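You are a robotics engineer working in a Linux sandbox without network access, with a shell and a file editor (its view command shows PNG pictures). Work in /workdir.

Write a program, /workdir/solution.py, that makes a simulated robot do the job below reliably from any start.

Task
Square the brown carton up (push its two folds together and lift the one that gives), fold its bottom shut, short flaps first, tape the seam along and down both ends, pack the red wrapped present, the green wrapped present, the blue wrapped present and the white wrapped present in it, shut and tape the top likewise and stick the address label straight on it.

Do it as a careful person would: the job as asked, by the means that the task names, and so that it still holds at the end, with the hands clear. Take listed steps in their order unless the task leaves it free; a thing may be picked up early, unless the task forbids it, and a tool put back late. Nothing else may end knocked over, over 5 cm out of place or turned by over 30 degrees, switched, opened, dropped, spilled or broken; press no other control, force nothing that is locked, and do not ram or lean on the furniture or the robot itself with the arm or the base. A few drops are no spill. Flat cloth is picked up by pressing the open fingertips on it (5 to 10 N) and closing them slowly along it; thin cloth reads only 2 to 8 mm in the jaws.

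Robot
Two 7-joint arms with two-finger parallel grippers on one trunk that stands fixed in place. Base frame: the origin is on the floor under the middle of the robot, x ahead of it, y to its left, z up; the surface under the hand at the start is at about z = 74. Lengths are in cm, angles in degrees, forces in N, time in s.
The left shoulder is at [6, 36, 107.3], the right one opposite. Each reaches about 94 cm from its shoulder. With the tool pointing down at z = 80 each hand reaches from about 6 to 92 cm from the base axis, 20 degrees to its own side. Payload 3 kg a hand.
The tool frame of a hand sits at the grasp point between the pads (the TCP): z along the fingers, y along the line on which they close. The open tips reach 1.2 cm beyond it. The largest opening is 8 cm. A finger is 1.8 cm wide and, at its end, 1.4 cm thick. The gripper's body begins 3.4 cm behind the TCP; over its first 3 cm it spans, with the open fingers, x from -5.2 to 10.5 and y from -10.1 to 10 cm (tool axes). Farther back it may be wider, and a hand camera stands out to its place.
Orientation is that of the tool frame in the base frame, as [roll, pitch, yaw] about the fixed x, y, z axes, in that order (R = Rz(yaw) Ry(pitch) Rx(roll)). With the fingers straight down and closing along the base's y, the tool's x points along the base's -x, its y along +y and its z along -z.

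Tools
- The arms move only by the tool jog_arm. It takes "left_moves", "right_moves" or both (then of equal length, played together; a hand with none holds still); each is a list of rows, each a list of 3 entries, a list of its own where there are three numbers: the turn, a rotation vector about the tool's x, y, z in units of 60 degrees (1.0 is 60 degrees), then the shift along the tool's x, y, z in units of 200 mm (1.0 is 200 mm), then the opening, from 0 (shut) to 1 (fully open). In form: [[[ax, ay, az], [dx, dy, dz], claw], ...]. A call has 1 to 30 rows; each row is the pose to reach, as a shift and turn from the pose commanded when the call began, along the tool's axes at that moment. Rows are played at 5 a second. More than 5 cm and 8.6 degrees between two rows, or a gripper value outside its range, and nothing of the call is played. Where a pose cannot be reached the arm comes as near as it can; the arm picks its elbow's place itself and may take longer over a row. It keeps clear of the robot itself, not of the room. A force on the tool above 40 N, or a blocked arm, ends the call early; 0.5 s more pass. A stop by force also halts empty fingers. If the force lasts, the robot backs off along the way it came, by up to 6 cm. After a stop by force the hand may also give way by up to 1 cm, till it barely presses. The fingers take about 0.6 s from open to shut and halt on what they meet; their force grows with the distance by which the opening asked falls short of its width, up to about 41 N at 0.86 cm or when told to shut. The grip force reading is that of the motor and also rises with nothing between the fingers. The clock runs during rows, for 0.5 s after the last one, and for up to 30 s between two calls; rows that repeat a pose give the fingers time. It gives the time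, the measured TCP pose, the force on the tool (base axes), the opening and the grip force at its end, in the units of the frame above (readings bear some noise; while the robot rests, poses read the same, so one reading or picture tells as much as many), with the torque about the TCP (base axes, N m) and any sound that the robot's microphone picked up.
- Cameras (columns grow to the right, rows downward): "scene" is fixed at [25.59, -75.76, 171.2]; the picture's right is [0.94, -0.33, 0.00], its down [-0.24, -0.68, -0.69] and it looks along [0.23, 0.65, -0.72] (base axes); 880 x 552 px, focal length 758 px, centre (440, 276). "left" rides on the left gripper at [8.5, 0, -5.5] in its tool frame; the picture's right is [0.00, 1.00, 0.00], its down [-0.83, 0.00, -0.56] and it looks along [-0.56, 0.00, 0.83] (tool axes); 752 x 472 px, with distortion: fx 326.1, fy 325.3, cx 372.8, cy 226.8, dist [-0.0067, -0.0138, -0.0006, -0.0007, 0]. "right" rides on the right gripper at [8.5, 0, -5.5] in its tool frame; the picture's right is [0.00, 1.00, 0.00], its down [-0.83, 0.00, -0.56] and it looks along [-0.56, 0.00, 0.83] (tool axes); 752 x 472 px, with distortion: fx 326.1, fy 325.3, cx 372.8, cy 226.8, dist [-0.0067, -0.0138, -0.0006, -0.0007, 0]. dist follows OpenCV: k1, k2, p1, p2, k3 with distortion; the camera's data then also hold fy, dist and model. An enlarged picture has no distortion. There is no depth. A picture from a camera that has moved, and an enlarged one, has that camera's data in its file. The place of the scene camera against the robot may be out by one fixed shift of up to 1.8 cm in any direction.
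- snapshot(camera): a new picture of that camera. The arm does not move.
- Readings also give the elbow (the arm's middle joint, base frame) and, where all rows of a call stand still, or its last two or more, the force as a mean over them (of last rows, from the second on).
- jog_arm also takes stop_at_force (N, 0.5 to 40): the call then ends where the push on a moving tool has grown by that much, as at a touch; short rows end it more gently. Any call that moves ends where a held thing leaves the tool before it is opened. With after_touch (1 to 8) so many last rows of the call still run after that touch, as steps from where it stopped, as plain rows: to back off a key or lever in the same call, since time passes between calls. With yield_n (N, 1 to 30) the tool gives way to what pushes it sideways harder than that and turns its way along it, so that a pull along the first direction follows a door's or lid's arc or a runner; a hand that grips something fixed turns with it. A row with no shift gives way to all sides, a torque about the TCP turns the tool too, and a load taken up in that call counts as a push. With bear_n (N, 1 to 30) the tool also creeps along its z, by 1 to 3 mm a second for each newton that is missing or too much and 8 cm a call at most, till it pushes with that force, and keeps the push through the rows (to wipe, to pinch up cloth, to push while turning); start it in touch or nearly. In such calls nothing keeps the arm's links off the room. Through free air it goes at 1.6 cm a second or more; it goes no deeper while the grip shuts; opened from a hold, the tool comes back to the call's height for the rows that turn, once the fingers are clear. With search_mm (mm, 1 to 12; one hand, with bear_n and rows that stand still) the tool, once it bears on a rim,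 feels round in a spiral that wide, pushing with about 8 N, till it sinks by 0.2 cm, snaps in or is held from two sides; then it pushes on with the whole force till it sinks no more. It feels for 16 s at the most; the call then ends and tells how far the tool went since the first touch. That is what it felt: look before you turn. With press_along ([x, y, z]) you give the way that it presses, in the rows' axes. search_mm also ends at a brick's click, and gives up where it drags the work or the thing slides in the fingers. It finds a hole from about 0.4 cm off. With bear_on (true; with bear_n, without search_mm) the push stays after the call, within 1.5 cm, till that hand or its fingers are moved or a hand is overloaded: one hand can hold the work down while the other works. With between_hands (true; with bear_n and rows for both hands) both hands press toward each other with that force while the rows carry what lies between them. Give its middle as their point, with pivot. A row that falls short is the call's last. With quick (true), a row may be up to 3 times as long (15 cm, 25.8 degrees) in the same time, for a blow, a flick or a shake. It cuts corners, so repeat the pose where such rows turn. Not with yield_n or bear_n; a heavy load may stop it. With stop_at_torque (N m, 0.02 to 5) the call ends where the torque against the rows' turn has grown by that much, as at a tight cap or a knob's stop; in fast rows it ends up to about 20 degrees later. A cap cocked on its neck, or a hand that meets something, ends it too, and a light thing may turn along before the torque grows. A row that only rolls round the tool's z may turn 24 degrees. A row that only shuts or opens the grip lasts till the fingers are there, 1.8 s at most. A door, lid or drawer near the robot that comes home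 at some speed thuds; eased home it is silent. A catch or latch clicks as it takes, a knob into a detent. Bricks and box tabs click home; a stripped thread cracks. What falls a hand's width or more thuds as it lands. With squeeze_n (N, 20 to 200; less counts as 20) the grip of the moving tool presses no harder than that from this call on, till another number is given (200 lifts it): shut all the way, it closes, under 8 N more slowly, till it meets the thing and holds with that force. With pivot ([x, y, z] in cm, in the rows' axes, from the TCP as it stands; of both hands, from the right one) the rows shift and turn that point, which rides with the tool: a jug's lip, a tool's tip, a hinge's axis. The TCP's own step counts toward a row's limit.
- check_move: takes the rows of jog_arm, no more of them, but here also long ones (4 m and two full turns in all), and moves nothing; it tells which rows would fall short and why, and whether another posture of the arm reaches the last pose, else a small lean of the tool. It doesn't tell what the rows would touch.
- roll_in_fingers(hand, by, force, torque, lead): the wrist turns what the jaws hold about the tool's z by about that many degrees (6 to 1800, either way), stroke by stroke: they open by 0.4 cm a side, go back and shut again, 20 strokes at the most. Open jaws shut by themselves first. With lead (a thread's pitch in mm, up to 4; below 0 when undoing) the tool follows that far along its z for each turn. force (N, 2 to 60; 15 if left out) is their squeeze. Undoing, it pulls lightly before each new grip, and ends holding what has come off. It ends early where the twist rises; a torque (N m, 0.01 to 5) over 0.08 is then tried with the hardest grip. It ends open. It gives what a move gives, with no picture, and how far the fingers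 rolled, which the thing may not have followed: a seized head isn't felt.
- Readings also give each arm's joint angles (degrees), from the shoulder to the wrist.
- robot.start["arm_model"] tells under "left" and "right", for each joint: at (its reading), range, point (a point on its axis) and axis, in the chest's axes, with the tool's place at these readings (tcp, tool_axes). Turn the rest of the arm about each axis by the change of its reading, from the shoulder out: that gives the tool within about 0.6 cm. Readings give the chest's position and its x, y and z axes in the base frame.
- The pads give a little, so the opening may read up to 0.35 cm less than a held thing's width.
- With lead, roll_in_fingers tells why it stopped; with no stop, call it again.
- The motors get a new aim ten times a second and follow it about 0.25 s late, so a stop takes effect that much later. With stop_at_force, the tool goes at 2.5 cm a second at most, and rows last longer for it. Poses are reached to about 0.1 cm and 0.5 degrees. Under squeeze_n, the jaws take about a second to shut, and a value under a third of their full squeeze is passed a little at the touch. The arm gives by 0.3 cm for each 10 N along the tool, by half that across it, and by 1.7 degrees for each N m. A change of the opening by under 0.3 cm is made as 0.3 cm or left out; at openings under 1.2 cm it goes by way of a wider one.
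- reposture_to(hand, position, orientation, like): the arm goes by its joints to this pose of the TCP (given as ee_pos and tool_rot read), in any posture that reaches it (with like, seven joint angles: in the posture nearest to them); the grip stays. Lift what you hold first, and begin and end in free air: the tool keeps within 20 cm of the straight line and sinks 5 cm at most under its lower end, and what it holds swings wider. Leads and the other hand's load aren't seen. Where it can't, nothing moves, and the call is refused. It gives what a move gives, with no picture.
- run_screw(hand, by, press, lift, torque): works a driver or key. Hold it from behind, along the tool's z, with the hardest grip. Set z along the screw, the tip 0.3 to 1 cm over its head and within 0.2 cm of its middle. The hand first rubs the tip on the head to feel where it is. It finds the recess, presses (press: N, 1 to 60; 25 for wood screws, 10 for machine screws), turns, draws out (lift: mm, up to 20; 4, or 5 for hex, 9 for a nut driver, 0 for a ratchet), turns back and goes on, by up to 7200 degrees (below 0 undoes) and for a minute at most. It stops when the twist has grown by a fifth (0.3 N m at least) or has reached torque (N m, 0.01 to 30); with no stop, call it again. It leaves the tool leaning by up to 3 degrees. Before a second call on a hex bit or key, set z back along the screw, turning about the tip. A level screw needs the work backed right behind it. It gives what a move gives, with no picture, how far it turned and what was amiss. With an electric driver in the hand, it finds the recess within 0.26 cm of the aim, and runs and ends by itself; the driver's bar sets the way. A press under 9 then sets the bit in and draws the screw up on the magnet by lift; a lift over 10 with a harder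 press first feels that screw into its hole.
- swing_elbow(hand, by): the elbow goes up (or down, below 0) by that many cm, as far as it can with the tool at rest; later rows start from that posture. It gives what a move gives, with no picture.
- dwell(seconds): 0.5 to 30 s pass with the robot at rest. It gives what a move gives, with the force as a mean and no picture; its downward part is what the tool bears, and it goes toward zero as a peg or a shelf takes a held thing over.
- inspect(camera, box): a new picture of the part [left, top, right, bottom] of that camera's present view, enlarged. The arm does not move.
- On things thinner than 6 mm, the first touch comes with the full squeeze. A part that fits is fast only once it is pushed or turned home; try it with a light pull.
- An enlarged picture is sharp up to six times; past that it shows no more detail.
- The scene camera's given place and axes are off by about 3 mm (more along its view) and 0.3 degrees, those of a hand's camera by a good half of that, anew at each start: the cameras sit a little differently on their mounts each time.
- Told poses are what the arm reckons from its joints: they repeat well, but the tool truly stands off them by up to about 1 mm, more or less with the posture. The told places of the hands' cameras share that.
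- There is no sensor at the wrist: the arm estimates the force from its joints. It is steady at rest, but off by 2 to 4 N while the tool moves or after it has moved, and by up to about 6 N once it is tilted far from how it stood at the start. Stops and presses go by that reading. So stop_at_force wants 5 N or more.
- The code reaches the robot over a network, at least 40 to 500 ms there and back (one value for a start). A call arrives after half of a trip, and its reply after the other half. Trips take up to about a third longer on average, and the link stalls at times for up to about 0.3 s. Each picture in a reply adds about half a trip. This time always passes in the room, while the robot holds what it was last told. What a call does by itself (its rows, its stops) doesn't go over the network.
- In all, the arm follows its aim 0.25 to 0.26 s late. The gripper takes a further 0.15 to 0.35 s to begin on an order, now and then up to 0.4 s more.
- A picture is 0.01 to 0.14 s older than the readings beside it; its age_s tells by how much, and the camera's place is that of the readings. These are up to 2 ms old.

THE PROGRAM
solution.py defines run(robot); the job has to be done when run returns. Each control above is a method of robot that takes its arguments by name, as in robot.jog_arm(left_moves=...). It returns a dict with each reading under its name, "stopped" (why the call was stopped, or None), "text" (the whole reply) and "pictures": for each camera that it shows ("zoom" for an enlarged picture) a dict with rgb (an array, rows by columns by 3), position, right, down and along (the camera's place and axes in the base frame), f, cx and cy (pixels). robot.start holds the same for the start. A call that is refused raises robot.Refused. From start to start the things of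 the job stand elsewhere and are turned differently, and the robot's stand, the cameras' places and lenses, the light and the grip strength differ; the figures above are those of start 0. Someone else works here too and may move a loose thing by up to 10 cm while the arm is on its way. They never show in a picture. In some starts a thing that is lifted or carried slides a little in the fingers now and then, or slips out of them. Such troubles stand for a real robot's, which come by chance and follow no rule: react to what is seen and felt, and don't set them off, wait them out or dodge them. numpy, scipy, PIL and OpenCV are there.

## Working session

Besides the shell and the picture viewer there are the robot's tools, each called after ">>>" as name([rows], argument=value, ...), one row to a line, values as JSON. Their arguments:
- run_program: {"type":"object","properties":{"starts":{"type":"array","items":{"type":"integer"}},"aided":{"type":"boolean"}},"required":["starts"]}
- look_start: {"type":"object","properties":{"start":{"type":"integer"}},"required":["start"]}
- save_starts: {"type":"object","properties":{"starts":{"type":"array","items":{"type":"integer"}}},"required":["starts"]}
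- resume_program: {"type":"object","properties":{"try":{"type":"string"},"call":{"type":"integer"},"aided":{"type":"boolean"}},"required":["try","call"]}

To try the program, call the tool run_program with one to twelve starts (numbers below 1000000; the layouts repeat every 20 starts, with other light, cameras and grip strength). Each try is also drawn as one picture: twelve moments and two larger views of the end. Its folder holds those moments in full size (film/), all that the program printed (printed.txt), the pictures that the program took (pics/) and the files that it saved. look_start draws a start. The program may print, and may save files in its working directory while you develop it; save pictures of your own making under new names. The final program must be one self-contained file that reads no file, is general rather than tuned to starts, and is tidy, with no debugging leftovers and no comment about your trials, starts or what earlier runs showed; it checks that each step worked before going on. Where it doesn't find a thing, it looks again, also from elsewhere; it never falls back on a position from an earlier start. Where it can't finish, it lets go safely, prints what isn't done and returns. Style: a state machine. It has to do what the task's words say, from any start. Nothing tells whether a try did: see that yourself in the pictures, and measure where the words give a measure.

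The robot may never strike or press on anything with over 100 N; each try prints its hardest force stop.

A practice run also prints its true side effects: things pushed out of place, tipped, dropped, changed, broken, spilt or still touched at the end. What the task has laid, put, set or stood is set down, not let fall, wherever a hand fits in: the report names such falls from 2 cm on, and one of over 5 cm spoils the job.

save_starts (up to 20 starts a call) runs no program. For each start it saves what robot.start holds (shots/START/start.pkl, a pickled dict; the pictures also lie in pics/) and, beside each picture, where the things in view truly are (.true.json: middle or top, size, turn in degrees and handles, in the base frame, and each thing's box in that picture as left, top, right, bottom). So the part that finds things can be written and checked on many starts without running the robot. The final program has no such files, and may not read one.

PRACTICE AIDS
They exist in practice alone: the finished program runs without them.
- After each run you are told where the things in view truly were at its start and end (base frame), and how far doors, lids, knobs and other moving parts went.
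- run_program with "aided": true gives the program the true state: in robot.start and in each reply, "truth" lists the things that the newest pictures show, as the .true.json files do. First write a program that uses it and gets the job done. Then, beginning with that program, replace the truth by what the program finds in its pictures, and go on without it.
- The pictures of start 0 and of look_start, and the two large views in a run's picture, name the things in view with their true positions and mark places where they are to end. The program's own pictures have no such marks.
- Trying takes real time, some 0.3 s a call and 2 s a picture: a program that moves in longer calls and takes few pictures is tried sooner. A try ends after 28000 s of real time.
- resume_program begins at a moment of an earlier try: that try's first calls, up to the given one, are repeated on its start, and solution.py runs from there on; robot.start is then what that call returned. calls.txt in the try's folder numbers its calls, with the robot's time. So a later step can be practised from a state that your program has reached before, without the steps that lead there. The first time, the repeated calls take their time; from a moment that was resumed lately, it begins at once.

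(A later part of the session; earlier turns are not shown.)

>>> run_program(starts=[192,193,194,196,197,198], aided=true)

```text
start 192: the program ran to its end; ended at 43 s after 23 calls; force stops 0; side effects: parcel label is still touched; picture: runs/068_start192/film.png
truly, at the start (base frame, cm): brown carton middle [59.6, -0.8, 74.2], turned -111.0 degrees; wrapped present middle [58.5, 28.6, 76.5], turned -162.0 degrees; brown carton inside top [55.4, 0.8, 81.8], turned -111.0 degrees; wrapped present middle [48.9, 26.0, 76.7], turned -169.0 degrees; wrapped present middle [56.3, 36.7, 76.2], turned -167.0 degrees; wrapped present middle [46.7, 34.1, 76.4], turned -160.0 degrees; address label middle [70.4, 19.5, 81.5], turned -90.0 degrees; brown carton back wall middle [54.3, -14.8, 75.1], turned to 178.0 degrees (shut 90.0, open 0.0); brown carton back top flap middle [62.6, -17.9, 75.1], turned to 0.0 degrees (shut 90.0, open 0.0); brown carton right wall middle [53.0, -18.1, 74.4], turned to 2.0 degrees (shut 90.0, open 0.0); brown carton back bottom flap middle [46.0, -11.6, 75.1], turned to 0.0 degrees (shut 90.0, open 0.0); brown carton left wall middle [60.8, 2.5, 74.8], turned to 2.0 degrees (shut 90.0, open 0.0); brown carton right top flap middle [61.0, -21.1, 74.4], turned to -0.0 degrees (shut 90.0, open 0.0); brown carton right bottom flap middle [45.1, -15.1, 74.4], turned to -0.0 degrees (shut 90.0, open 0.0); brown carton front top flap middle [67.9, -3.9, 74.2], turned to 0.0 degrees (shut 90.0, open 0.0); brown carton front bottom flap middle [51.3, 2.4, 74.2], turned to 0.0 degrees (shut 90.0, open 0.0)
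truly, at the end (base frame, cm): brown carton middle [59.6, -0.8, 74.2], turned -111.0 degrees; brown carton inside top [55.4, 0.8, 81.8], turned -111.0 degrees; address label middle [54.4, -5.0, 89.8], turned -157.0 degrees; brown carton left wall middle [60.8, 2.5, 74.8], turned to 2.0 degrees (shut 90.0, open 0.0); brown carton front bottom flap middle [51.3, 2.4, 74.2], turned to 0.0 degrees (shut 90.0, open 0.0); brown carton back wall middle [54.3, -14.8, 75.1], turned to 178.0 degrees (shut 90.0, open 0.0); brown carton left bottom flap middle [52.9, 5.5, 74.8], turned to 0.0 degrees (shut 90.0, open 0.0); brown carton back bottom flap middle [46.0, -11.6, 75.1], turned to 0.0 degrees (shut 90.0, open 0.0); brown carton front top flap middle [67.9, -3.9, 74.2], turned to 0.0 degrees (shut 90.0, open 0.0); brown carton left top flap middle [68.8, -0.5, 74.8], turned to 0.0 degrees (shut 90.0, open 0.0); brown carton right wall middle [53.0, -18.1, 74.4], turned to 2.0 degrees (shut 90.0, open 0.0); brown carton back top flap middle [62.6, -17.9, 75.1], turned to 0.0 degrees (shut 90.0, open 0.0); brown carton right bottom flap middle [45.1, -15.1, 74.4], turned to -0.0 degrees (shut 90.0, open 0.0); brown carton right top flap middle [61.0, -21.1, 74.4], turned to -0.0 degrees (shut 90.0, open 0.0); label feeder middle [73.0, 19.5, 77.7], turned -90.0 degrees; carton leaflet middle [88.7, -15.3, 87.3], turned -101.0 degrees
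truly, parts that move: brown carton back wall turns from 90 (shut) to 0 (open) degrees: 178 at the start, 178 to 178 on the way, 178 at the end; brown carton back top flap turns from 90 (shut) to 0 (open) degrees: 0 at the start, 0 to 0 on the way, 0 at the end; brown carton right wall turns from 90 (shut) to 0 (open) degrees: 2 at the start, 2 to 2 on the way, 2 at the end; brown carton back bottom flap turns from 90 (shut) to 0 (open) degrees: 0 at the start, 0 to 0 on the way, 0 at the end; brown carton left wall turns from 90 (shut) to 0 (open) degrees: 2 at the start, 2 to 2 on the way, 2 at the end; brown carton right top flap turns from 90 (shut) to 0 (open) degrees: -0 at the start, -0 to -0 on the way, -0 at the end; brown carton right bottom flap turns from 90 (shut) to 0 (open) degrees: -0 at the start, -0 to -0 on the way, -0 at the end; brown carton front top flap turns from 90 (shut) to 0 (open) degrees: 0 at the start, 0 to 0 on the way, 0 at the end

start 193: the program ran to its end; ended at 42 s after 23 calls; force stops 0; side effects: parcel label is still touched; picture: runs/068_start193/film.png
truly, at the start (base frame, cm): brown carton middle [47.8, 4.8, 74.2], turned -63.0 degrees; wrapped present middle [45.5, 41.4, 76.5], turned -40.0 degrees; brown carton inside top [43.8, 2.8, 81.8], turned -63.0 degrees; wrapped present middle [52.8, 34.6, 76.7], turned -47.0 degrees; wrapped present middle [39.8, 35.3, 76.2], turned -45.0 degrees; wrapped present middle [47.1, 28.4, 76.4], turned -38.0 degrees; address label middle [67.4, 27.0, 81.5], turned -106.0 degrees; brown carton back top flap middle [62.5, -4.6, 75.1], turned to 0.0 degrees (shut 90.0, open 0.0); brown carton right top flap middle [63.7, -7.9, 74.4], turned to -0.0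 degrees (shut 90.0, open 0.0); brown carton back wall middle [54.5, -8.6, 75.1], turned to 178.0 degrees (shut 90.0, open 0.0); brown carton front top flap middle [55.7, 8.8, 74.2], turned to 0.0 degrees (shut 90.0, open 0.0); brown carton right wall middle [56.1, -11.7, 74.4], turned to 2.0 degrees (shut 90.0, open 0.0); brown carton left top flap middle [53.8, 11.8, 74.8], turned to 0.0 degrees (shut 90.0, open 0.0); carton leaflet middle [87.0, -8.5, 87.3], turned -86.0 degrees; present board middle [46.3, 34.9, 74.4], turned -43.0 degrees; brown carton left wall middle [46.2, 7.9, 74.8], turned to 2.0 degrees (shut 90.0, open 0.0)
truly, at the end (base frame, cm): brown carton middle [47.8, 4.8, 74.2], turned -63.0 degrees; brown carton inside top [43.8, 2.8, 81.8], turned -63.0 degrees; wrapped present middle [39.8, 35.3, 76.2], turned -45.0 degrees; wrapped present middle [47.1, 28.4, 76.4], turned -38.0 degrees; address label middle [51.1, 1.5, 91.1], turned -92.0 degrees; brown carton left wall middle [46.2, 7.9, 74.8], turned to 2.0 degrees (shut 90.0, open 0.0); brown carton back wall middle [54.5, -8.6, 75.1], turned to 178.0 degrees (shut 90.0, open 0.0); brown carton front top flap middle [55.7, 8.8, 74.2], turned to 0.0 degrees (shut 90.0, open 0.0); brown carton left top flap middle [53.8, 11.8, 74.8], turned to 0.0 degrees (shut 90.0, open 0.0); brown carton front bottom flap middle [39.8, 0.8, 74.2], turned to 0.0 degrees (shut 90.0, open 0.0); brown carton left bottom flap middle [38.6, 4.1, 74.8], turned to 0.0 degrees (shut 90.0, open 0.0); brown carton back top flap middle [62.5, -4.6, 75.1], turned to 0.0 degrees (shut 90.0, open 0.0); brown carton back bottom flap middle [46.6, -12.6, 75.1], turned to 0.0 degrees (shut 90.0, open 0.0); brown carton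 right wall middle [56.1, -11.7, 74.4], turned to 2.0 degrees (shut 90.0, open 0.0); brown carton right top flap middle [63.7, -7.9, 74.4], turned to -0.0 degrees (shut 90.0, open 0.0); brown carton right bottom flap middle [48.5, -15.5, 74.4], turned to -0.0 degrees (shut 90.0, open 0.0)
truly, parts that move: brown carton back top flap turns from 90 (shut) to 0 (open) degrees: 0 at the start, 0 to 0 on the way, 0 at the end; brown carton right top flap turns from 90 (shut) to 0 (open) degrees: -0 at the start, -0 to -0 on the way, -0 at the end; brown carton back wall turns from 90 (shut) to 0 (open) degrees: 178 at the start, 178 to 178 on the way, 178 at the end; brown carton front top flap turns from 90 (shut) to 0 (open) degrees: 0 at the start, 0 to 0 on the way, 0 at the end; brown carton right wall turns from 90 (shut) to 0 (open) degrees: 2 at the start, 2 to 2 on the way, 2 at the end; brown carton left top flap turns from 90 (shut) to 0 (open) degrees: 0 at the start, 0 to 0 on the way, 0 at the end; brown carton left wall turns from 90 (shut) to 0 (open) degrees: 2 at the start, 2 to 2 on the way, 2 at the end; brown carton left bottom flap turns from 90 (shut) to 0 (open) degrees: 0 at the start, 0 to 0 on the way, 0 at the end

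start 194: the program ran to its end; ended at 44 s after 23 calls; force stops 0; side effects: parcel label is still touched; picture: runs/068_start194/film.png
truly, at the start (base frame, cm): brown carton middle [54.5, -5.8, 74.2], turned -65.0 degrees; wrapped present middle [42.8, 34.8, 76.5], turned 37.0 degrees; brown carton inside top [50.5, -7.7, 81.8], turned -65.0 degrees; wrapped present middle [51.1, 40.4, 76.7], turned 30.0 degrees; wrapped present middle [47.5, 27.8, 76.2], turned 32.0 degrees; wrapped present middle [55.8, 33.4, 76.4], turned 39.0 degrees; address label middle [72.1, 29.7, 81.5], turned -89.0 degrees; present board middle [49.3, 34.1, 74.4], turned 34.0 degrees; brown carton left bottom flap middle [45.3, -6.3, 74.8], turned to 0.0 degrees (shut 90.0, open 0.0); brown carton front bottom flap middle [46.5, -9.6, 74.2], turned to 0.0 degrees (shut 90.0, open 0.0); brown carton left wall middle [53.0, -2.7, 74.8], turned to 2.0 degrees (shut 90.0, open 0.0); brown carton left top flap middle [60.7, 1.0, 74.8], turned to 0.0 degrees (shut 90.0, open 0.0); brown carton back bottom flap middle [52.9, -23.2, 75.1], turned to 0.0 degrees (shut 90.0, open 0.0); brown carton front top flap middle [62.5, -2.0, 74.2], turned to 0.0 degrees (shut 90.0, open 0.0); brown carton back wall middle [60.9, -19.4, 75.1], turned to 178.0 degrees (shut 90.0, open 0.0); label feeder middle [74.7, 29.7, 77.7], turned -89.0 degrees
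truly, at the end (base frame, cm): wrapped present middle [42.8, 34.8, 76.5], turned 37.0 degrees; brown carton inside top [50.5, -7.7, 81.8], turned -65.0 degrees; wrapped present middle [51.1, 40.4, 76.7], turned 30.0 degrees; wrapped present middle [47.5, 27.8, 76.2], turned 32.0 degrees; wrapped present middle [55.8, 33.4, 76.4], turned 39.0 degrees; address label middle [54.7, -8.0, 89.7], turned -10.0 degrees; brown carton left wall middle [53.0, -2.7, 74.8], turned to 2.0 degrees (shut 90.0, open 0.0); brown carton back wall middle [60.9, -19.4, 75.1], turned to 178.0 degrees (shut 90.0, open 0.0); brown carton front bottom flap middle [46.5, -9.6, 74.2], turned to 0.0 degrees (shut 90.0, open 0.0); brown carton left bottom flap middle [45.3, -6.3, 74.8], turned to 0.0 degrees (shut 90.0, open 0.0); brown carton front top flap middle [62.5, -2.0, 74.2], turned to 0.0 degrees (shut 90.0, open 0.0); brown carton left top flap middle [60.7, 1.0, 74.8], turned to 0.0 degrees (shut 90.0, open 0.0); brown carton back bottom flap middle [52.9, -23.2, 75.1], turned to 0.0 degrees (shut 90.0, open 0.0); brown carton back top flap middle [69.0, -15.6, 75.1], turned to 0.0 degrees (shut 90.0, open 0.0); brown carton right bottom flap middle [54.8, -26.2, 74.4], turned to -0.0 degrees (shut 90.0, open 0.0); carton leaflet middle [87.6, -2.1, 87.3], turned -84.0 degrees
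truly, parts that move: brown carton left bottom flap turns from 90 (shut) to 0 (open) degrees: 0 at the start, 0 to 0 on the way, 0 at the end; brown carton front bottom flap turns from 90 (shut) to 0 (open) degrees: 0 at the start, 0 to 0 on the way, 0 at the end; brown carton left wall turns from 90 (shut) to 0 (open) degrees: 2 at the start, 2 to 2 on the way, 2 at the end; brown carton left top flap turns from 90 (shut) to 0 (open) degrees: 0 at the start, 0 to 0 on the way, 0 at the end; brown carton back bottom flap turns from 90 (shut) to 0 (open) degrees: 0 at the start, 0 to 0 on the way, 0 at the end; brown carton front top flap turns from 90 (shut) to 0 (open) degrees: 0 at the start, 0 to 0 on the way, 0 at the end; brown carton back wall turns from 90 (shut) to 0 (open) degrees: 178 at the start, 178 to 178 on the way, 178 at the end; brown carton right bottom flap turns from 90 (shut) to 0 (open) degrees: -0 at the start, -0 to -0 on the way, -0 at the end

start 196: the program ran to its end; ended at 51 s after 23 calls; force stops 0; side effects: parcel label is still touched; picture: runs/068_start196/film.png
truly, at the start (base frame, cm): brown carton middle [54.8, -0.2, 74.2], turned -108.0 degrees; wrapped present middle [52.1, 27.2, 76.5], turned -132.0 degrees; brown carton inside top [50.6, 1.1, 81.8], turned -108.0 degrees; wrapped present middle [45.0, 20.2, 76.7], turned -139.0 degrees; wrapped present middle [46.2, 33.2, 76.2], turned -137.0 degrees; wrapped present middle [39.1, 26.1, 76.4], turned -130.0 degrees; address label middle [65.6, 25.5, 81.5], turned -95.0 degrees; brown carton left wall middle [55.9, 3.1, 74.8], turned to 2.0 degrees (shut 90.0, open 0.0); brown carton left top flap middle [64.0, 0.6, 74.8], turned to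 0.0 degrees (shut 90.0, open 0.0); brown carton front top flap middle [63.3, -2.9, 74.2], turned to 0.0 degrees (shut 90.0, open 0.0); brown carton back wall middle [50.3, -14.5, 75.1], turned to 178.0 degrees (shut 90.0, open 0.0); brown carton left bottom flap middle [47.8, 5.7, 74.8], turned to 0.0 degrees (shut 90.0, open 0.0); brown carton back top flap middle [58.8, -17.2, 75.1], turned to 0.0 degrees (shut 90.0, open 0.0); brown carton front bottom flap middle [46.4, 2.5, 74.2], turned to 0.0 degrees (shut 90.0, open 0.0); brown carton right wall middle [49.2, -17.9, 74.4], turned to 2.0 degrees (shut 90.0, open 0.0); brown carton back bottom flap middle [41.8, -11.8, 75.1], turned to 0.0 degrees (shut 90.0, open 0.0)
truly, at the end (base frame, cm): brown carton middle [54.8, -0.2, 74.2], turned -108.0 degrees; wrapped present middle [54.0, 27.0, 76.5], turned -132.0 degrees; brown carton inside top [50.6, 1.1, 81.8], turned -108.0 degrees; wrapped present middle [45.0, 20.1, 76.7], turned -139.0 degrees; wrapped present middle [46.3, 33.2, 76.2], turned -137.0 degrees; wrapped present middle [39.1, 26.1, 76.4], turned -130.0 degrees; address label middle [49.6, -3.2, 90.0], turned -3.0 degrees; brown carton left wall middle [55.9, 3.1, 74.8], turned to 2.0 degrees (shut 90.0, open 0.0); brown carton front bottom flap middle [46.4, 2.5, 74.2], turned to 0.0 degrees (shut 90.0, open 0.0); brown carton back wall middle [50.3, -14.5, 75.1], turned to 178.0 degrees (shut 90.0, open 0.0); brown carton left bottom flap middle [47.8, 5.7, 74.8], turned to 0.0 degrees (shut 90.0, open 0.0); brown carton back bottom flap middle [41.8, -11.8, 75.1], turned to 0.0 degrees (shut 90.0, open 0.0); brown carton front top flap middle [63.3, -2.9, 74.2], turned to 0.0 degrees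 (shut 90.0, open 0.0); brown carton left top flap middle [64.0, 0.6, 74.8], turned to 0.0 degrees (shut 90.0, open 0.0); brown carton right wall middle [49.2, -17.9, 74.4], turned to 2.0 degrees (shut 90.0, open 0.0); brown carton back top flap middle [58.8, -17.2, 75.1], turned to 0.0 degrees (shut 90.0, open 0.0)
truly, parts that move: brown carton left wall turns from 90 (shut) to 0 (open) degrees: 2 at the start, 2 to 2 on the way, 2 at the end; brown carton left top flap turns from 90 (shut) to 0 (open) degrees: 0 at the start, 0 to 0 on the way, 0 at the end; brown carton front top flap turns from 90 (shut) to 0 (open) degrees: 0 at the start, 0 to 0 on the way, 0 at the end; brown carton back wall turns from 90 (shut) to 0 (open) degrees: 178 at the start, 178 to 178 on the way, 178 at the end; brown carton left bottom flap turns from 90 (shut) to 0 (open) degrees: 0 at the start, 0 to 0 on the way, 0 at the end; brown carton back top flap turns from 90 (shut) to 0 (open) degrees: 0 at the start, 0 to 0 on the way, 0 at the end; brown carton front bottom flap turns from 90 (shut) to 0 (open) degrees: 0 at the start, 0 to 0 on the way, 0 at the end; brown carton right wall turns from 90 (shut) to 0 (open) degrees: 2 at the start, 2 to 2 on the way, 2 at the end

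start 197: the program ran to its end; ended at 44 s after 23 calls; force stops 0; side effects: parcel label is still touched; picture: runs/068_start197/film.png
truly, at the start (base frame, cm): brown carton middle [45.2, -5.4, 74.2], turned -79.0 degrees; wrapped present middle [30.7, 26.0, 76.5], turned 63.0 degrees; brown carton inside top [40.8, -6.2, 81.8], turned -79.0 degrees; wrapped present middle [35.6, 34.7, 76.7], turned 56.0 degrees; wrapped present middle [38.0, 21.9, 76.2], turned 58.0 degrees; wrapped present middle [42.9, 30.6, 76.4], turned 65.0 degrees; address label middle [59.6, 28.8, 81.5], turned -80.0 degrees; present board middle [36.8, 28.3, 74.4], turned 60.0 degrees; label feeder middle [62.1, 29.2, 77.7], turned -80.0 degrees; brown carton left wall middle [44.5, -1.9, 74.8], turned to 2.0 degrees (shut 90.0, open 0.0); brown carton left bottom flap middle [36.2, -3.5, 74.8], turned to 0.0 degrees (shut 90.0, open 0.0); brown carton front bottom flap middle [36.5, -7.1, 74.2], turned to 0.0 degrees (shut 90.0, open 0.0); brown carton left top flap middle [52.9, -0.3, 74.8], turned to 0.0 degrees (shut 90.0, open 0.0); brown carton front top flap middle [53.9, -3.7, 74.2], turned to 0.0 degrees (shut 90.0, open 0.0); brown carton back wall middle [48.1, -20.1, 75.1], turned to 178.0 degrees (shut 90.0, open 0.0); brown carton back bottom flap middle [39.3, -21.8, 75.1], turned to 0.0 degrees (shut 90.0, open 0.0)
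truly, at the end (base frame, cm): wrapped present middle [30.7, 26.1, 76.5], turned 63.0 degrees; brown carton inside top [40.8, -6.2, 81.8], turned -79.0 degrees; address label middle [46.3, -9.6, 90.9], turned -91.0 degrees; brown carton left wall middle [44.5, -1.9, 74.8], turned to 2.0 degrees (shut 90.0, open 0.0); brown carton front bottom flap middle [36.5, -7.1, 74.2], turned to 0.0 degrees (shut 90.0, open 0.0); brown carton left bottom flap middle [36.2, -3.5, 74.8], turned to 0.0 degrees (shut 90.0, open 0.0); brown carton back wall middle [48.1, -20.1, 75.1], turned to 178.0 degrees (shut 90.0, open 0.0); brown carton front top flap middle [53.9, -3.7, 74.2], turned to 0.0 degrees (shut 90.0, open 0.0); brown carton left top flap middle [52.9, -0.3, 74.8], turned to 0.0 degrees (shut 90.0, open 0.0); brown carton back bottom flap middle [39.3, -21.8, 75.1], turned to 0.0 degrees (shut 90.0, open 0.0); brown carton back top flap middle [56.8, -18.4, 75.1], turned to 0.0 degrees (shut 90.0, open 0.0); brown carton right wall middle [48.7, -23.5, 74.4], turned to 2.0 degrees (shut 90.0, open 0.0); brown carton right bottom flap middle [40.4, -25.1, 74.4], turned to -0.0 degrees (shut 90.0, open 0.0); brown carton right top flap middle [57.1, -21.9, 74.4], turned to -0.0 degrees (shut 90.0, open 0.0); red tape gun middle [42.6, -40.3, 76.9], turned 12.0 degrees; carton leaflet middle [78.7, -2.2, 87.3], turned -73.0 degrees
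truly, parts that move: brown carton left wall turns from 90 (shut) to 0 (open) degrees: 2 at the start, 2 to 2 on the way, 2 at the end; brown carton left bottom flap turns from 90 (shut) to 0 (open) degrees: 0 at the start, 0 to 0 on the way, 0 at the end; brown carton front bottom flap turns from 90 (shut) to 0 (open) degrees: 0 at the start, 0 to 0 on the way, 0 at the end; brown carton left top flap turns from 90 (shut) to 0 (open) degrees: 0 at the start, 0 to 0 on the way, 0 at the end; brown carton front top flap turns from 90 (shut) to 0 (open) degrees: 0 at the start, 0 to 0 on the way, 0 at the end; brown carton back wall turns from 90 (shut) to 0 (open) degrees: 178 at the start, 178 to 178 on the way, 178 at the end; brown carton back bottom flap turns from 90 (shut) to 0 (open) degrees: 0 at the start, 0 to 0 on the way, 0 at the end; brown carton right wall turns from 90 (shut) to 0 (open) degrees: 2 at the start, 2 to 2 on the way, 2 at the end

start 198: the program ran to its end; ended at 52 s after 23 calls; force stops 0; side effects: parcel label is still touched; picture: runs/068_start198/film.png
truly, at the start (base frame, cm): brown carton middle [51.5, -1.0, 74.2], turned -90.0 degrees; wrapped present middle [41.5, 24.4, 76.5], turned 91.0 degrees; brown carton inside top [47.0, -1.0, 81.8], turned -90.0 degrees; wrapped present middle [41.9, 34.4, 76.7], turned 84.0 degrees; wrapped present middle [49.9, 24.2, 76.2], turned 86.0 degrees; wrapped present middle [50.3, 34.2, 76.4], turned 93.0 degrees; address label middle [65.4, 24.5, 81.5], turned -90.0 degrees; brown carton left top flap middle [60.0, 2.5, 74.8], turned to 0.0 degrees (shut 90.0, open 0.0); brown carton front top flap middle [60.4, -1.0, 74.2], turned to 0.0 degrees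 (shut 90.0, open 0.0); brown carton left wall middle [51.5, 2.5, 74.8], turned to 2.0 degrees (shut 90.0, open 0.0); brown carton back top flap middle [60.4, -16.0, 75.1], turned to 0.0 degrees (shut 90.0, open 0.0); brown carton back wall middle [51.5, -16.0, 75.1], turned to 178.0 degrees (shut 90.0, open 0.0); present board middle [45.9, 29.3, 74.4], turned 88.0 degrees; brown carton left bottom flap middle [43.0, 2.5, 74.8], turned to 0.0 degrees (shut 90.0, open 0.0); brown carton front bottom flap middle [42.6, -1.0, 74.2], turned to 0.0 degrees (shut 90.0, open 0.0); brown carton right top flap middle [60.0, -19.5, 74.4], turned to -0.0 degrees (shut 90.0, open 0.0)
truly, at the end (base frame, cm): wrapped present middle [41.5, 24.4, 76.5], turned 91.0 degrees; brown carton inside top [47.0, -1.0, 81.8], turned -90.0 degrees; wrapped present middle [41.9, 34.4, 76.7], turned 84.0 degrees; wrapped present middle [51.8, 24.2, 76.2], turned 86.0 degrees; address label middle [48.4, -5.7, 90.1], turned -158.0 degrees; brown carton left wall middle [51.5, 2.5, 74.8], turned to 2.0 degrees (shut 90.0, open 0.0); brown carton front bottom flap middle [42.6, -1.0, 74.2], turned to 0.0 degrees (shut 90.0, open 0.0); brown carton left bottom flap middle [43.0, 2.5, 74.8], turned to 0.0 degrees (shut 90.0, open 0.0); brown carton back wall middle [51.5, -16.0, 75.1], turned to 178.0 degrees (shut 90.0, open 0.0); brown carton back bottom flap middle [42.6, -16.0, 75.1], turned to 0.0 degrees (shut 90.0, open 0.0); brown carton front top flap middle [60.4, -1.0, 74.2], turned to 0.0 degrees (shut 90.0, open 0.0); brown carton left top flap middle [60.0, 2.5, 74.8], turned to 0.0 degrees (shut 90.0, open 0.0); brown carton back top flap middle [60.4, -16.0, 75.1], turned to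 0.0 degrees (shut 90.0, open 0.0); brown carton right wall middle [51.5, -19.5, 74.4], turned to 2.0 degrees (shut 90.0, open 0.0); brown carton right bottom flap middle [43.0, -19.5, 74.4], turned to -0.0 degrees (shut 90.0, open 0.0); brown carton right top flap middle [60.0, -19.5, 74.4], turned to -0.0 degrees (shut 90.0, open 0.0)
truly, parts that move: brown carton left top flap turns from 90 (shut) to 0 (open) degrees: 0 at the start, 0 to 0 on the way, 0 at the end; brown carton front top flap turns from 90 (shut) to 0 (open) degrees: 0 at the start, 0 to 0 on the way, 0 at the end; brown carton left wall turns from 90 (shut) to 0 (open) degrees: 2 at the start, 2 to 2 on the way, 2 at the end; brown carton back top flap turns from 90 (shut) to 0 (open) degrees: 0 at the start, 0 to 0 on the way, 0 at the end; brown carton back wall turns from 90 (shut) to 0 (open) degrees: 178 at the start, 178 to 178 on the way, 178 at the end; brown carton left bottom flap turns from 90 (shut) to 0 (open) degrees: 0 at the start, 0 to 0 on the way, 0 at the end; brown carton front bottom flap turns from 90 (shut) to 0 (open) degrees: 0 at the start, 0 to 0 on the way, 0 at the end; brown carton right top flap turns from 90 (shut) to 0 (open) degrees: -0 at the start, -0 to -0 on the way, -0 at the end
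```

```bash
cd /workdir; for r in runs/068_*; do echo $r; grep -v "find_\|^>" $r/brief.txt | cut -c1-150; done
```

```text
runs/068_start192
peeled in hand [-0.1,0.8,4.6] z [81.5, 84.0] tilt 0 size [7.6, 11.4, 0.0] o 3.5 g0
shut in hand [-0.1,2.4,4.7] z [81.5, 84.0] tilt 0 size [7.6, 11.4, 0.0] o 0.03 g39
lifted in hand [-0.1,-0.8,5.4] z [86.8, 95.4] tilt 51 size [7.6, 11.4, 0.0] o 0.03 g39
over in hand [-0.1,-0.8,5.4] z [89.0, 97.5] tilt 50 size [7.6, 11.4, 0.0] o 0.03 g39
open1.2 in hand [-0.5,-3.8,4.2] z [85.7, 97.7] tilt 88 size [7.6, 11.4, 0.0] o 1.22 g0
3 s in hand [-0.9,-4.3,3.6] z [85.5, 98.0] tilt 97 size [7.6, 11.4, 0.0] o 1.22 g0
open6 in hand [-0.9,-6.0,4.4] z [83.6, 96.1] tilt 83 size [7.6, 11.4, 0.0] o 6.05 g0
5 s in hand [-1.1,-6.3,4.1] z [83.6, 96.1] tilt 87 size [7.6, 11.4, 0.0] o 6.05 g0
runs/068_start193
peeled in hand [-1.1,0.7,4.4] z [81.5, 84.1] tilt 0 size [7.6, 11.4, 0.0] o 3.52 g0
shut in hand [-1.2,2.5,4.5] z [81.5, 84.2] tilt 1 size [7.6, 11.4, 0.0] o 0.03 g44
lifted in hand [-1.4,-0.8,5.2] z [87.0, 95.5] tilt 51 size [7.6, 11.4, 0.0] o 0.03 g44
over in hand [-1.5,-0.7,5.1] z [88.8, 97.8] tilt 54 size [7.6, 11.4, 0.0] o 0.03 g44
open1.2 in hand [-1.5,-1.3,5.2] z [88.3, 97.3] tilt 54 size [7.6, 11.4, 0.0] o 1.22 g0
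3 s in hand [-1.5,-1.4,5.2] z [88.3, 97.3] tilt 54 size [7.6, 11.4, 0.0] o 1.22 g0
open6 in hand [-1.5,-3.7,5.2] z [86.5, 95.6] tilt 54 size [7.6, 11.4, 0.0] o 6.04 g0
5 s in hand [-1.6,-3.7,5.1] z [86.5, 95.6] tilt 54 size [7.6, 11.4, 0.0] o 6.04 g0
runs/068_start194
peeled in hand [-0.5,0.8,4.8] z [81.5, 83.9] tilt 0 size [7.6, 11.4, 0.0] o 3.51 g0
shut in hand [-0.5,2.4,4.8] z [81.5, 84.0] tilt 0 size [7.6, 11.4, 0.0] o 0.03 g42
lifted in hand [-0.6,-0.8,5.6] z [86.7, 95.2] tilt 51 size [7.6, 11.4, 0.0] o 0.03 g42
over in hand [-0.7,-0.8,5.6] z [88.8, 97.4] tilt 52 size [7.6, 11.4, 0.0] o 0.03 g42
open1.2 in hand [0.9,-5.0,2.7] z [85.6, 98.1] tilt 111 size [7.6, 11.4, 0.0] o 1.22 g0
3 s in hand [0.8,-3.5,4.9] z [85.3, 97.9] tilt 78 size [7.6, 11.4, 0.0] o 1.22 g0
open6 in hand [0.6,-6.9,3.9] z [83.3, 96.1] tilt 97 size [7.6, 11.4, 0.0] o 6.0 g0
5 s in hand [0.6,-6.8,4.0] z [83.2, 96.2] tilt 90 size [7.6, 11.4, 0.0] o 6.0 g0
runs/068_start196
peeled in hand [-0.6,0.8,4.6] z [81.5, 84.1] tilt 0 size [7.6, 11.4, 0.0] o 3.5 g0
shut in hand [-0.6,2.5,4.6] z [81.5, 84.1] tilt 0 size [7.6, 11.4, 0.0] o 0.03 g33
lifted in hand [-0.6,-0.8,5.3] z [86.9, 95.5] tilt 51 size [7.6, 11.4, 0.0] o 0.03 g33
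over in hand [-0.6,-0.7,5.3] z [88.9, 97.6] tilt 52 size [7.6, 11.4, 0.0] o 0.03 g33
open1.2 in hand [1.4,-3.3,4.7] z [85.6, 98.3] tilt 75 size [7.6, 11.4, 0.0] o 1.23 g0
3 s in hand [0.7,-3.3,4.8] z [85.6, 98.2] tilt 79 size [7.6, 11.4, 0.0] o 1.23 g0
open6 in hand [0.5,-6.1,4.4] z [83.9, 96.1] tilt 89 size [7.6, 11.4, 0.0] o 6.05 g0
5 s in hand [0.7,-6.2,4.3] z [83.8, 96.2] tilt 87 size [7.6, 11.4, 0.0] o 6.05 g0
runs/068_start197
peeled in hand [-0.1,0.8,4.6] z [81.5, 84.0] tilt 0 size [7.6, 11.4, 0.0] o 3.48 g0
shut in hand [-0.1,2.4,4.6] z [81.5, 84.0] tilt 0 size [7.6, 11.4, 0.0] o 0.04 g34
lifted in hand [-0.2,-0.7,5.4] z [86.9, 95.4] tilt 51 size [7.6, 11.4, 0.0] o 0.04 g34
over in hand [-0.2,-0.8,5.5] z [88.9, 97.5] tilt 52 size [7.6, 11.4, 0.0] o 0.04 g34
open1.2 in hand [-0.1,-1.4,5.5] z [88.6, 97.0] tilt 51 size [7.6, 11.4, 0.0] o 1.24 g0
3 s in hand [-0.1,-1.4,5.4] z [88.5, 97.0] tilt 51 size [7.6, 11.4, 0.0] o 1.24 g0
open6 in hand [-0.3,-3.8,5.5] z [86.7, 95.2] tilt 51 size [7.6, 11.4, 0.0] o 5.96 g0
5 s in hand [-0.4,-3.9,5.5] z [86.6, 95.2] tilt 51 size [7.6, 11.4, 0.0] o 5.96 g0
runs/068_start198
peeled in hand [-0.5,0.7,4.5] z [81.5, 84.1] tilt 0 size [7.6, 11.4, 0.0] o 3.51 g0
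shut in hand [-0.4,2.4,4.5] z [81.5, 84.1] tilt 0 size [7.6, 11.4, 0.0] o 0.04 g40
lifted in hand [-0.5,-0.9,5.4] z [87.0, 95.5] tilt 51 size [7.6, 11.4, 0.0] o 0.04 g40
over in hand [-0.5,-0.9,5.3] z [89.0, 97.5] tilt 52 size [7.6, 11.4, 0.0] o 0.04 g40
open1.2 in hand [-0.8,-3.2,4.5] z [86.1, 97.8] tilt 78 size [7.6, 11.4, 0.0] o 1.22 g0
3 s in hand [-1.0,-3.8,4.0] z [85.7, 98.0] tilt 90 size [7.6, 11.4, 0.0] o 1.22 g0
open6 in hand [-1.1,-5.5,4.7] z [84.2, 96.1] tilt 77 size [7.6, 11.4, 0.0] o 6.03 g0
5 s in hand [-1.5,-6.1,4.1] z [84.0, 96.1] tilt 83 size [7.6, 11.4, 0.0] o 6.03 g0
```

```bash
cd /workdir
cat dev/gap.py; cat dev/kin.py; cat tools/plan.py; grep -n "^LID\|^HALF\|^SKIN\|^FLAP\|LONG_CREASE =" src/*.py; sed -n '/^def hand_solids/,/^def find/p' src/p3*.py | head -30
```

```text
from main import *
from scipy.optimize import nnls
NAMES='f1 f2 body box cam wrist'.split()
def dist(A,B):
    D=(A[:,None]-B[None]).reshape(-1,3)
    w,_=nnls(np.vstack([D.T,1e3*np.ones(len(D))]),vec(0,0,0,1e3),maxiter=3000); return np.linalg.norm(w@D/w.sum())
def gap(L,R,limit=6):
    best=(limit,'')
    for a,A in zip(NAMES,hand_at(L)):
        for b,B in zip(NAMES,hand_at(R)):
            ca,cb=A.mean(0),B.mean(0); u=unit(cb-ca)
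            if (B@u).min()-(A@u).max()>best[0]: continue
            d=dist(A[::2] if a=='wrist' else A,B[::2] if b=='wrist' else B)
            if d<best[0]: best=(round(d,1),a+'-'+b)
    return best
import pickle
AM=pickle.load(open('/workdir/shots/0/start.pkl','rb'))['arm_model']
def joints_at(h,q):
    m=AM[h]; R=np.eye(3); p=np.zeros(3); P=[];A=[]
    for i in range(7):
        a=unit(m['axis'][i]); c=np.array(m['point'][i]); P.append(R@c+p+vec(0,0,107.28)); A.append(R@a)
        Q=rot(a,q[i]-m['at'][i]); p=p+R@(c-Q@c); R=R@Q
    return np.array(P),np.array(A),Pose(R@np.array(m['tcp'])+p+vec(0,0,107.28),R@np.array(m['tool_axes']).T,4)
def links(h,q):
    P,A,T=joints_at(h,q); z=T.R[:,2]
    return dict(upper=np.array([P[1],P[3]]),fore=np.array([P[3],P[5]-20*A[4]*np.sign(A[4]@(P[5]-P[3])),P[5]]),j6=np.array([P[5]-4*A[5],P[5]+4*A[5],T.p-21*z]),j7=np.array([T.p-26*z,T.p-14*z]),cam=hand_at(T)[4],body=hand_at(T)[2])
RAD=dict(upper=6.5,fore=6,j6=5,j7=4.5,cam=0,body=0)
def armgap(ql,qr):
    L,R=links(LEFT,ql),links(RIGHT,qr)
    return min((round(dist(L[a],R[b])-RAD[a]-RAD[b],1),a+'-'+b) for a in L for b in R if RAD[a]+RAD[b]>0)
from lib import *
import pickle
M=pickle.load(open('/workdir/shots/0/start.pkl','rb'))['arm_model']
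CH=vec(0,0,107.28)
def rod(a,t):
    K=np.array([[0,-a[2],a[1]],[a[2],0,-a[0]],[-a[1],a[0],0]]); return np.eye(3)+np.sin(t)*K+(1-np.cos(t))*K@K
def fk(h,q):
    m=M[h]; R=np.eye(3); p=np.zeros(3); A=[];P=[]
    for i in range(7):
        a=unit(m['axis'][i]); c=np.array(m['point'][i]); A.append(R@a); P.append(R@c+p+CH)
        Q=rod(a,np.radians(q[i]-m['at'][i])); p=p+R@(c-Q@c); R=R@Q
    return Pose(R@np.array(m['tcp'])+p+CH,R@np.array(m['tool_axes']).T),np.array(A),np.array(P)
def ik(h,T,q,it=60,pull=0.0):
    q=np.array(q,float); lo,hi=np.array(M[h]['range']).T; mid=(lo+hi)/2; half=(hi-lo)/2
    for k in range(it):
        F,A,P=fk(h,q); e=np.r_[(T.p-F.p)/20,np.radians(rotvec(T.R@F.R.T))]
        if np.abs(e).max()<2e-4 and k>2: break
        J=np.vstack([np.cross(A,F.p-P).T/20,A.T])
        u=(q-mid)/half; w=1/(1+ 30*np.abs(u)**8); Jw=J*w
        Ji=Jw.T@np.linalg.inv(Jw@J.T+1e-4*np.eye(6))
        g=-0.05*np.sign(u)*np.abs(u)**7*(k<it-15)
        d=Ji@e+(np.eye(7)-Ji@J)@g; d*=min(1,0.25/max(np.abs(d).max(),1e-9))
        q=np.clip(q+np.degrees(d),lo,hi)
    F,_,P=fk(h,q); return q,F.gap(T),np.min(np.minimum(q-lo,hi-q)),P
def follow(h,poses,q=None,verbose=True):
    q=np.array(M[h]['at']) if q is None else q; cur=fk(h,q)[0]; worst=(0,0,999)
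    for T in poses:
        d,a=cur.gap(T); n=int(max(1,d/5,a/10)); w=[0,0,999]
        for k in range(1,n+1):
            q,g,m,P=ik(h,cur.toward(T,k/n),q); w=[max(w[0],g[0]),max(w[1],g[1]),min(w[2],m)]
        cur=T; worst=(max(worst[0],w[0]),max(worst[1],w[1]),min(worst[2],w[2]))
        if verbose: print(h[0],T,np.round(q).astype(int).tolist(),'err %.1f %.1f margin %.0f'%tuple(w),'elbow',P[3].round().tolist(),'wrist',P[5].round().tolist())
    return q,worst
import sys,time,pickle; sys.path.insert(0,'/workdir/dev')
import kin, lib, numpy as np
from main import *
W=pickle.load(open('/workdir/dev/scenes2.pkl','rb'))
L=lambda P: lib.Pose(P.p,P.R)
last={}
b0=Scene.best_place
def bp(self,poses,solids,yaws,wish,*a):
    p=b0(self,poses,solids,yaws,wish,*a); pts=level(*p,0)@cloud(solids + [solid for _, pose in poses for solid in hand_at(pose)]); c=clearances(pts,self.obstacles())
    names=['feed','lab','board','gh','groll','gnose']+list(self.presents)+['wall','leaf']
    r=[np.linalg.norm(level(*p,0)@P@(-21*Z)-SHOULDER[h]) for h,P in poses]
    last['s']='%s c%.1f %s r%.0f-%.0f'%(str(p.round().astype(int).tolist()).replace(' ',''),c.min(),names[c.argmin()],min(r),max(r)); return p
Scene.best_place=bp
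if __name__=='__main__':
  for n,(s,f) in sorted(W.items()):
    s.gun_home=s.gun; p=s.place_for_squaring(f); o=['%d e%.0f'%(n,s.edge)]; p=p.p
    for z in (ON_FLAPS,ON_BOTTOM):
        if z==ON_BOTTOM: s.presents={}
        F=s.place_for_taping(z,p); p=F.p
        o+=['|',last['s'],'tail%.1f'%np.hypot(*(F@gun_on_lid(-13.2,-1.8,66)@GUN_TAIL-SHOULDER[RIGHT])[:2])]
        if z==ON_FLAPS:
            h=F.at_height(0)@squeeze_wall(1,92.5,90,0); o+=['az%.0f'%(bearing(h@WRIST-SHOULDER[LEFT])-bearing(h.R[:,2]))]
    print(*o,flush=True)
src/p4_carton.py:7:HALF_LENGTH, HALF_WIDTH, SKIN, FLAP = 11.2, 7.7, 0.2, 7.5
def hand_solids(opening):
    """Convex pieces of a gripper in its tool frame: fingers, body, box, camera, wrist."""
    half = opening / 2
    finger = np.vstack([box((-0.9, 0.9), (half, half + 1.4), (1.2,)), box((-1, 1), (half, half + 2.9), (-3.4,))])
    camera = np.array([(x, y, z) for x, z in ((7.5, -6.1), (9.3, -4.9), (10.9, -6.9), (9, -9)) for y in (-1.6, 1.6)])
    return [finger, finger * (1, -1, 1), box((-1.9, 1.9), (-10.1, 10.1), (-10.5, -3.4)),
            box((-5.4, -1.9), (-3, 3), (-8.3, -4.3)), camera, drum(0, 0, 4.4, (-29.5, -11))]


def hand_at(pose):
    return pose @ hand_solids(pose.opening or 0)
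```

```bash
cd /workdir; for r in 195 197 201; do echo == $r; tools/tr.sh runs/067_start$r 1 7 1 2>/dev/null | cut -c1-330; done; cat tools/tr.sh
```

```text
== 195
#263 t529  fold_long_flaps:1478 | r[52.6,-13.6,90.8] F[-2,2,2] o0.0 g17 q[46,16,-30,126,50,60,-136]
#264 t531  fold_long_flaps:1479 | l[45.6,-6.1,96.2] F[-1,1,0] o8.01 g0 q[18,11,28,126,-5,37,-13]
#265 t534  fold_long_flaps:1480 | l[45.6,-6.1,96.1] F[-2,1,0] o0.0 g0 q[18,11,28,126,-5,37,-13]
#266 t536  fold_long_flaps:1482 | l[41.1,-3.8,93.3] F[0,1,0] o0.0 g0 q[17,5,32,144,10,13,-24]
#267 t538  fold_long_flaps:1483 | l[41.2,-3.8,92.6] F[-4,2,9] o0.0 g0 q[17,6,31,144,9,11,-23]
#268 t540  fold_long_flaps:1484 | r[51.8,-11.9,88.3] F[1,-1,3] o0.0 g17 q[44,20,-28,126,57,61,-140]
#269 t545  fold_long_flaps:1485 | l[45.0,-11.2,88.3] F[-3,3,3] o0.0 g0 q[22,28,28,135,3,-18,-23]
#270 t546  fold_long_flaps:1486 | l[45.2,-11.5,86.8] F[-4,1,4] o0.0 g0 q[16,37,33,135,0,-33,-26] | r[51.6,-11.6,86.1] F[-1,2,5] o0.0 g17 q[37,27,-24,122,66,73,-149] left hand :row 5 (row 5: joint 6 at its end (1 is at the shoulder); short b
#271 t549  let_go:2006 | l[43.1,-7.5,90.6] F[-2,0,0] o0.0 g0 q[8,28,39,145,-4,-32,-21]
== 197
#121 t272  run_tape:1693 tape:1661 roller[-14.93,-11.84,-3.59]FK[-2,-1,-4]M[0.07,-0.06,-0.3] | r[40.7,-29.8,106.9] F[-1,-2,-4] o2.2 g34 q[-26,7,4,137,57,120,20] heard:snap
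#122 t276  carry_gun:1656 put_gun_back:1700 roller[-3.81,-31.63,-12.97]FK[-2,0,-4]M[0.07,0.18,-0.07] | r[41.6,-46.2,87.8] F[-2,0,-4] o2.2 g34 q[-36,23,7,125,22,90,-46]
#123 t281  put_gun_back:1701 tape:1666 | l[54.0,-7.9,103.2] F[1,0,-1] o4.92 g0 q[32,11,10,117,20,31,-45] roller[-4.11,-29.25,-14.65]FK[0,1,-1]M[-0.35,-0.38,0.27] | r[38.2,-43.0,77.0] F[-1,1,-1] o2.2 g34 q[-11,13,-2,162,-12,12,-13]
#124 t282  put_gun_back:1703 tape:1666 roller[-4.15,-29.29,-14.68]FK[1,1,-3]M[-0.25,0.14,0.27] | r[38.2,-43.0,77.0] F[0,1,-3] o2.2 g34 q[-11,13,-3,162,-12,12,-13] stopped in row 3 (right hand): touch
#125 t283  put_gun_back:1704 tape:1666 roller[-4.13,-29.3,-14.81]FK[1,1,0]M[-0.14,-0.03,0.24] | r[38.2,-43.0,77.0] F[1,1,0] o6.0 g0 q[-11,13,-2,162,-12,13,-13]
#126 t287  views_across:1283 measure:1291 | l[45.2,-1.8,119.4] F[1,0,0] o8.0 g0 q[34,-4,9,104,1,79,-21] | r[45.4,-25.3,119.3] F[0,-1,0] o8.0 g0 q[10,-27,4,128,2,79,-52]
#127 snapshot left views_across:1285 measure:1291
#128 snapshot right views_across:1285 measure:1291
#129 t290  views_across:1283 measure:1291 | l[45.5,-1.6,119.2] F[1,0,-1] o8.0 g0 q[34,-3,9,105,1,79,-22] | r[45.6,-25.3,119.2] F[0,0,0] o8.0 g0 q[10,-27,4,128,2,79,-51]
== 201
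#267 t624  fold_long_flaps:1478 | r[48.6,-12.3,90.7] F[-1,0,2] o0.0 g35 q[72,16,-54,133,57,61,-139]
#268 t626  fold_long_flaps:1479 | l[41.3,-4.8,96.1] F[-1,2,-1] o8.0 g0 q[14,5,34,133,-2,35,-12]
#269 t631  fold_long_flaps:1480 | l[41.3,-4.9,96.1] F[0,2,0] o0.0 g17 q[15,5,34,133,-2,35,-12]
#270 t634  fold_long_flaps:1482 | l[37.2,-3.1,93.4] F[0,2,-2] o0.0 g18 q[17,0,36,149,15,12,-24]
#271 t635  fold_long_flaps:1483 | l[37.2,-3.3,92.8] F[-4,3,11] o0.0 g18 q[17,2,36,149,14,10,-22]
#272 t638  fold_long_flaps:1484 | r[47.6,-10.7,88.2] F[2,-5,2] o0.0 g34 q[69,20,-49,132,64,64,-144]
#273 t642  fold_long_flaps:1485 | l[40.8,-9.9,88.2] F[0,7,0] o0.0 g17 q[22,25,31,142,8,-22,-23]
#274 t644  fold_long_flaps:1486 | l[40.9,-10.2,87.2] F[-1,4,1] o0.0 g17 q[22,30,30,142,1,-33,-21] | r[47.5,-10.4,86.5] F[0,-3,3] o0.0 g34 q[62,27,-46,130,72,75,-151] left hand :row 4 (row 4: joint 6 at its end (1 is at the shoulder); short 
#275 t648  let_go:2006 | l[39.0,-6.4,91.4] F[2,3,-2] o0.0 g18 q[13,19,36,152,-5,-31,-14]
#!/bin/bash
# log lines before the n-th TROUBLE of a run: tr.sh run [n] [lines before]
N=$(grep "^TROUBLE" $1/brief.txt | sed -n "${2:-1}p" | cut -d' ' -f2)
grep "^#" $1/log.txt | grep -B${3:-5} -A${4:-0} -m1 "^$N " | sed 's/the force on the tool passed its limit at//; s/(the readings are from after the stop).*//; s/the force on the tool changed by as much as was asked.*/touch/; s/out of reach, approached as far as the arm can//' | cut -c1-240
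```

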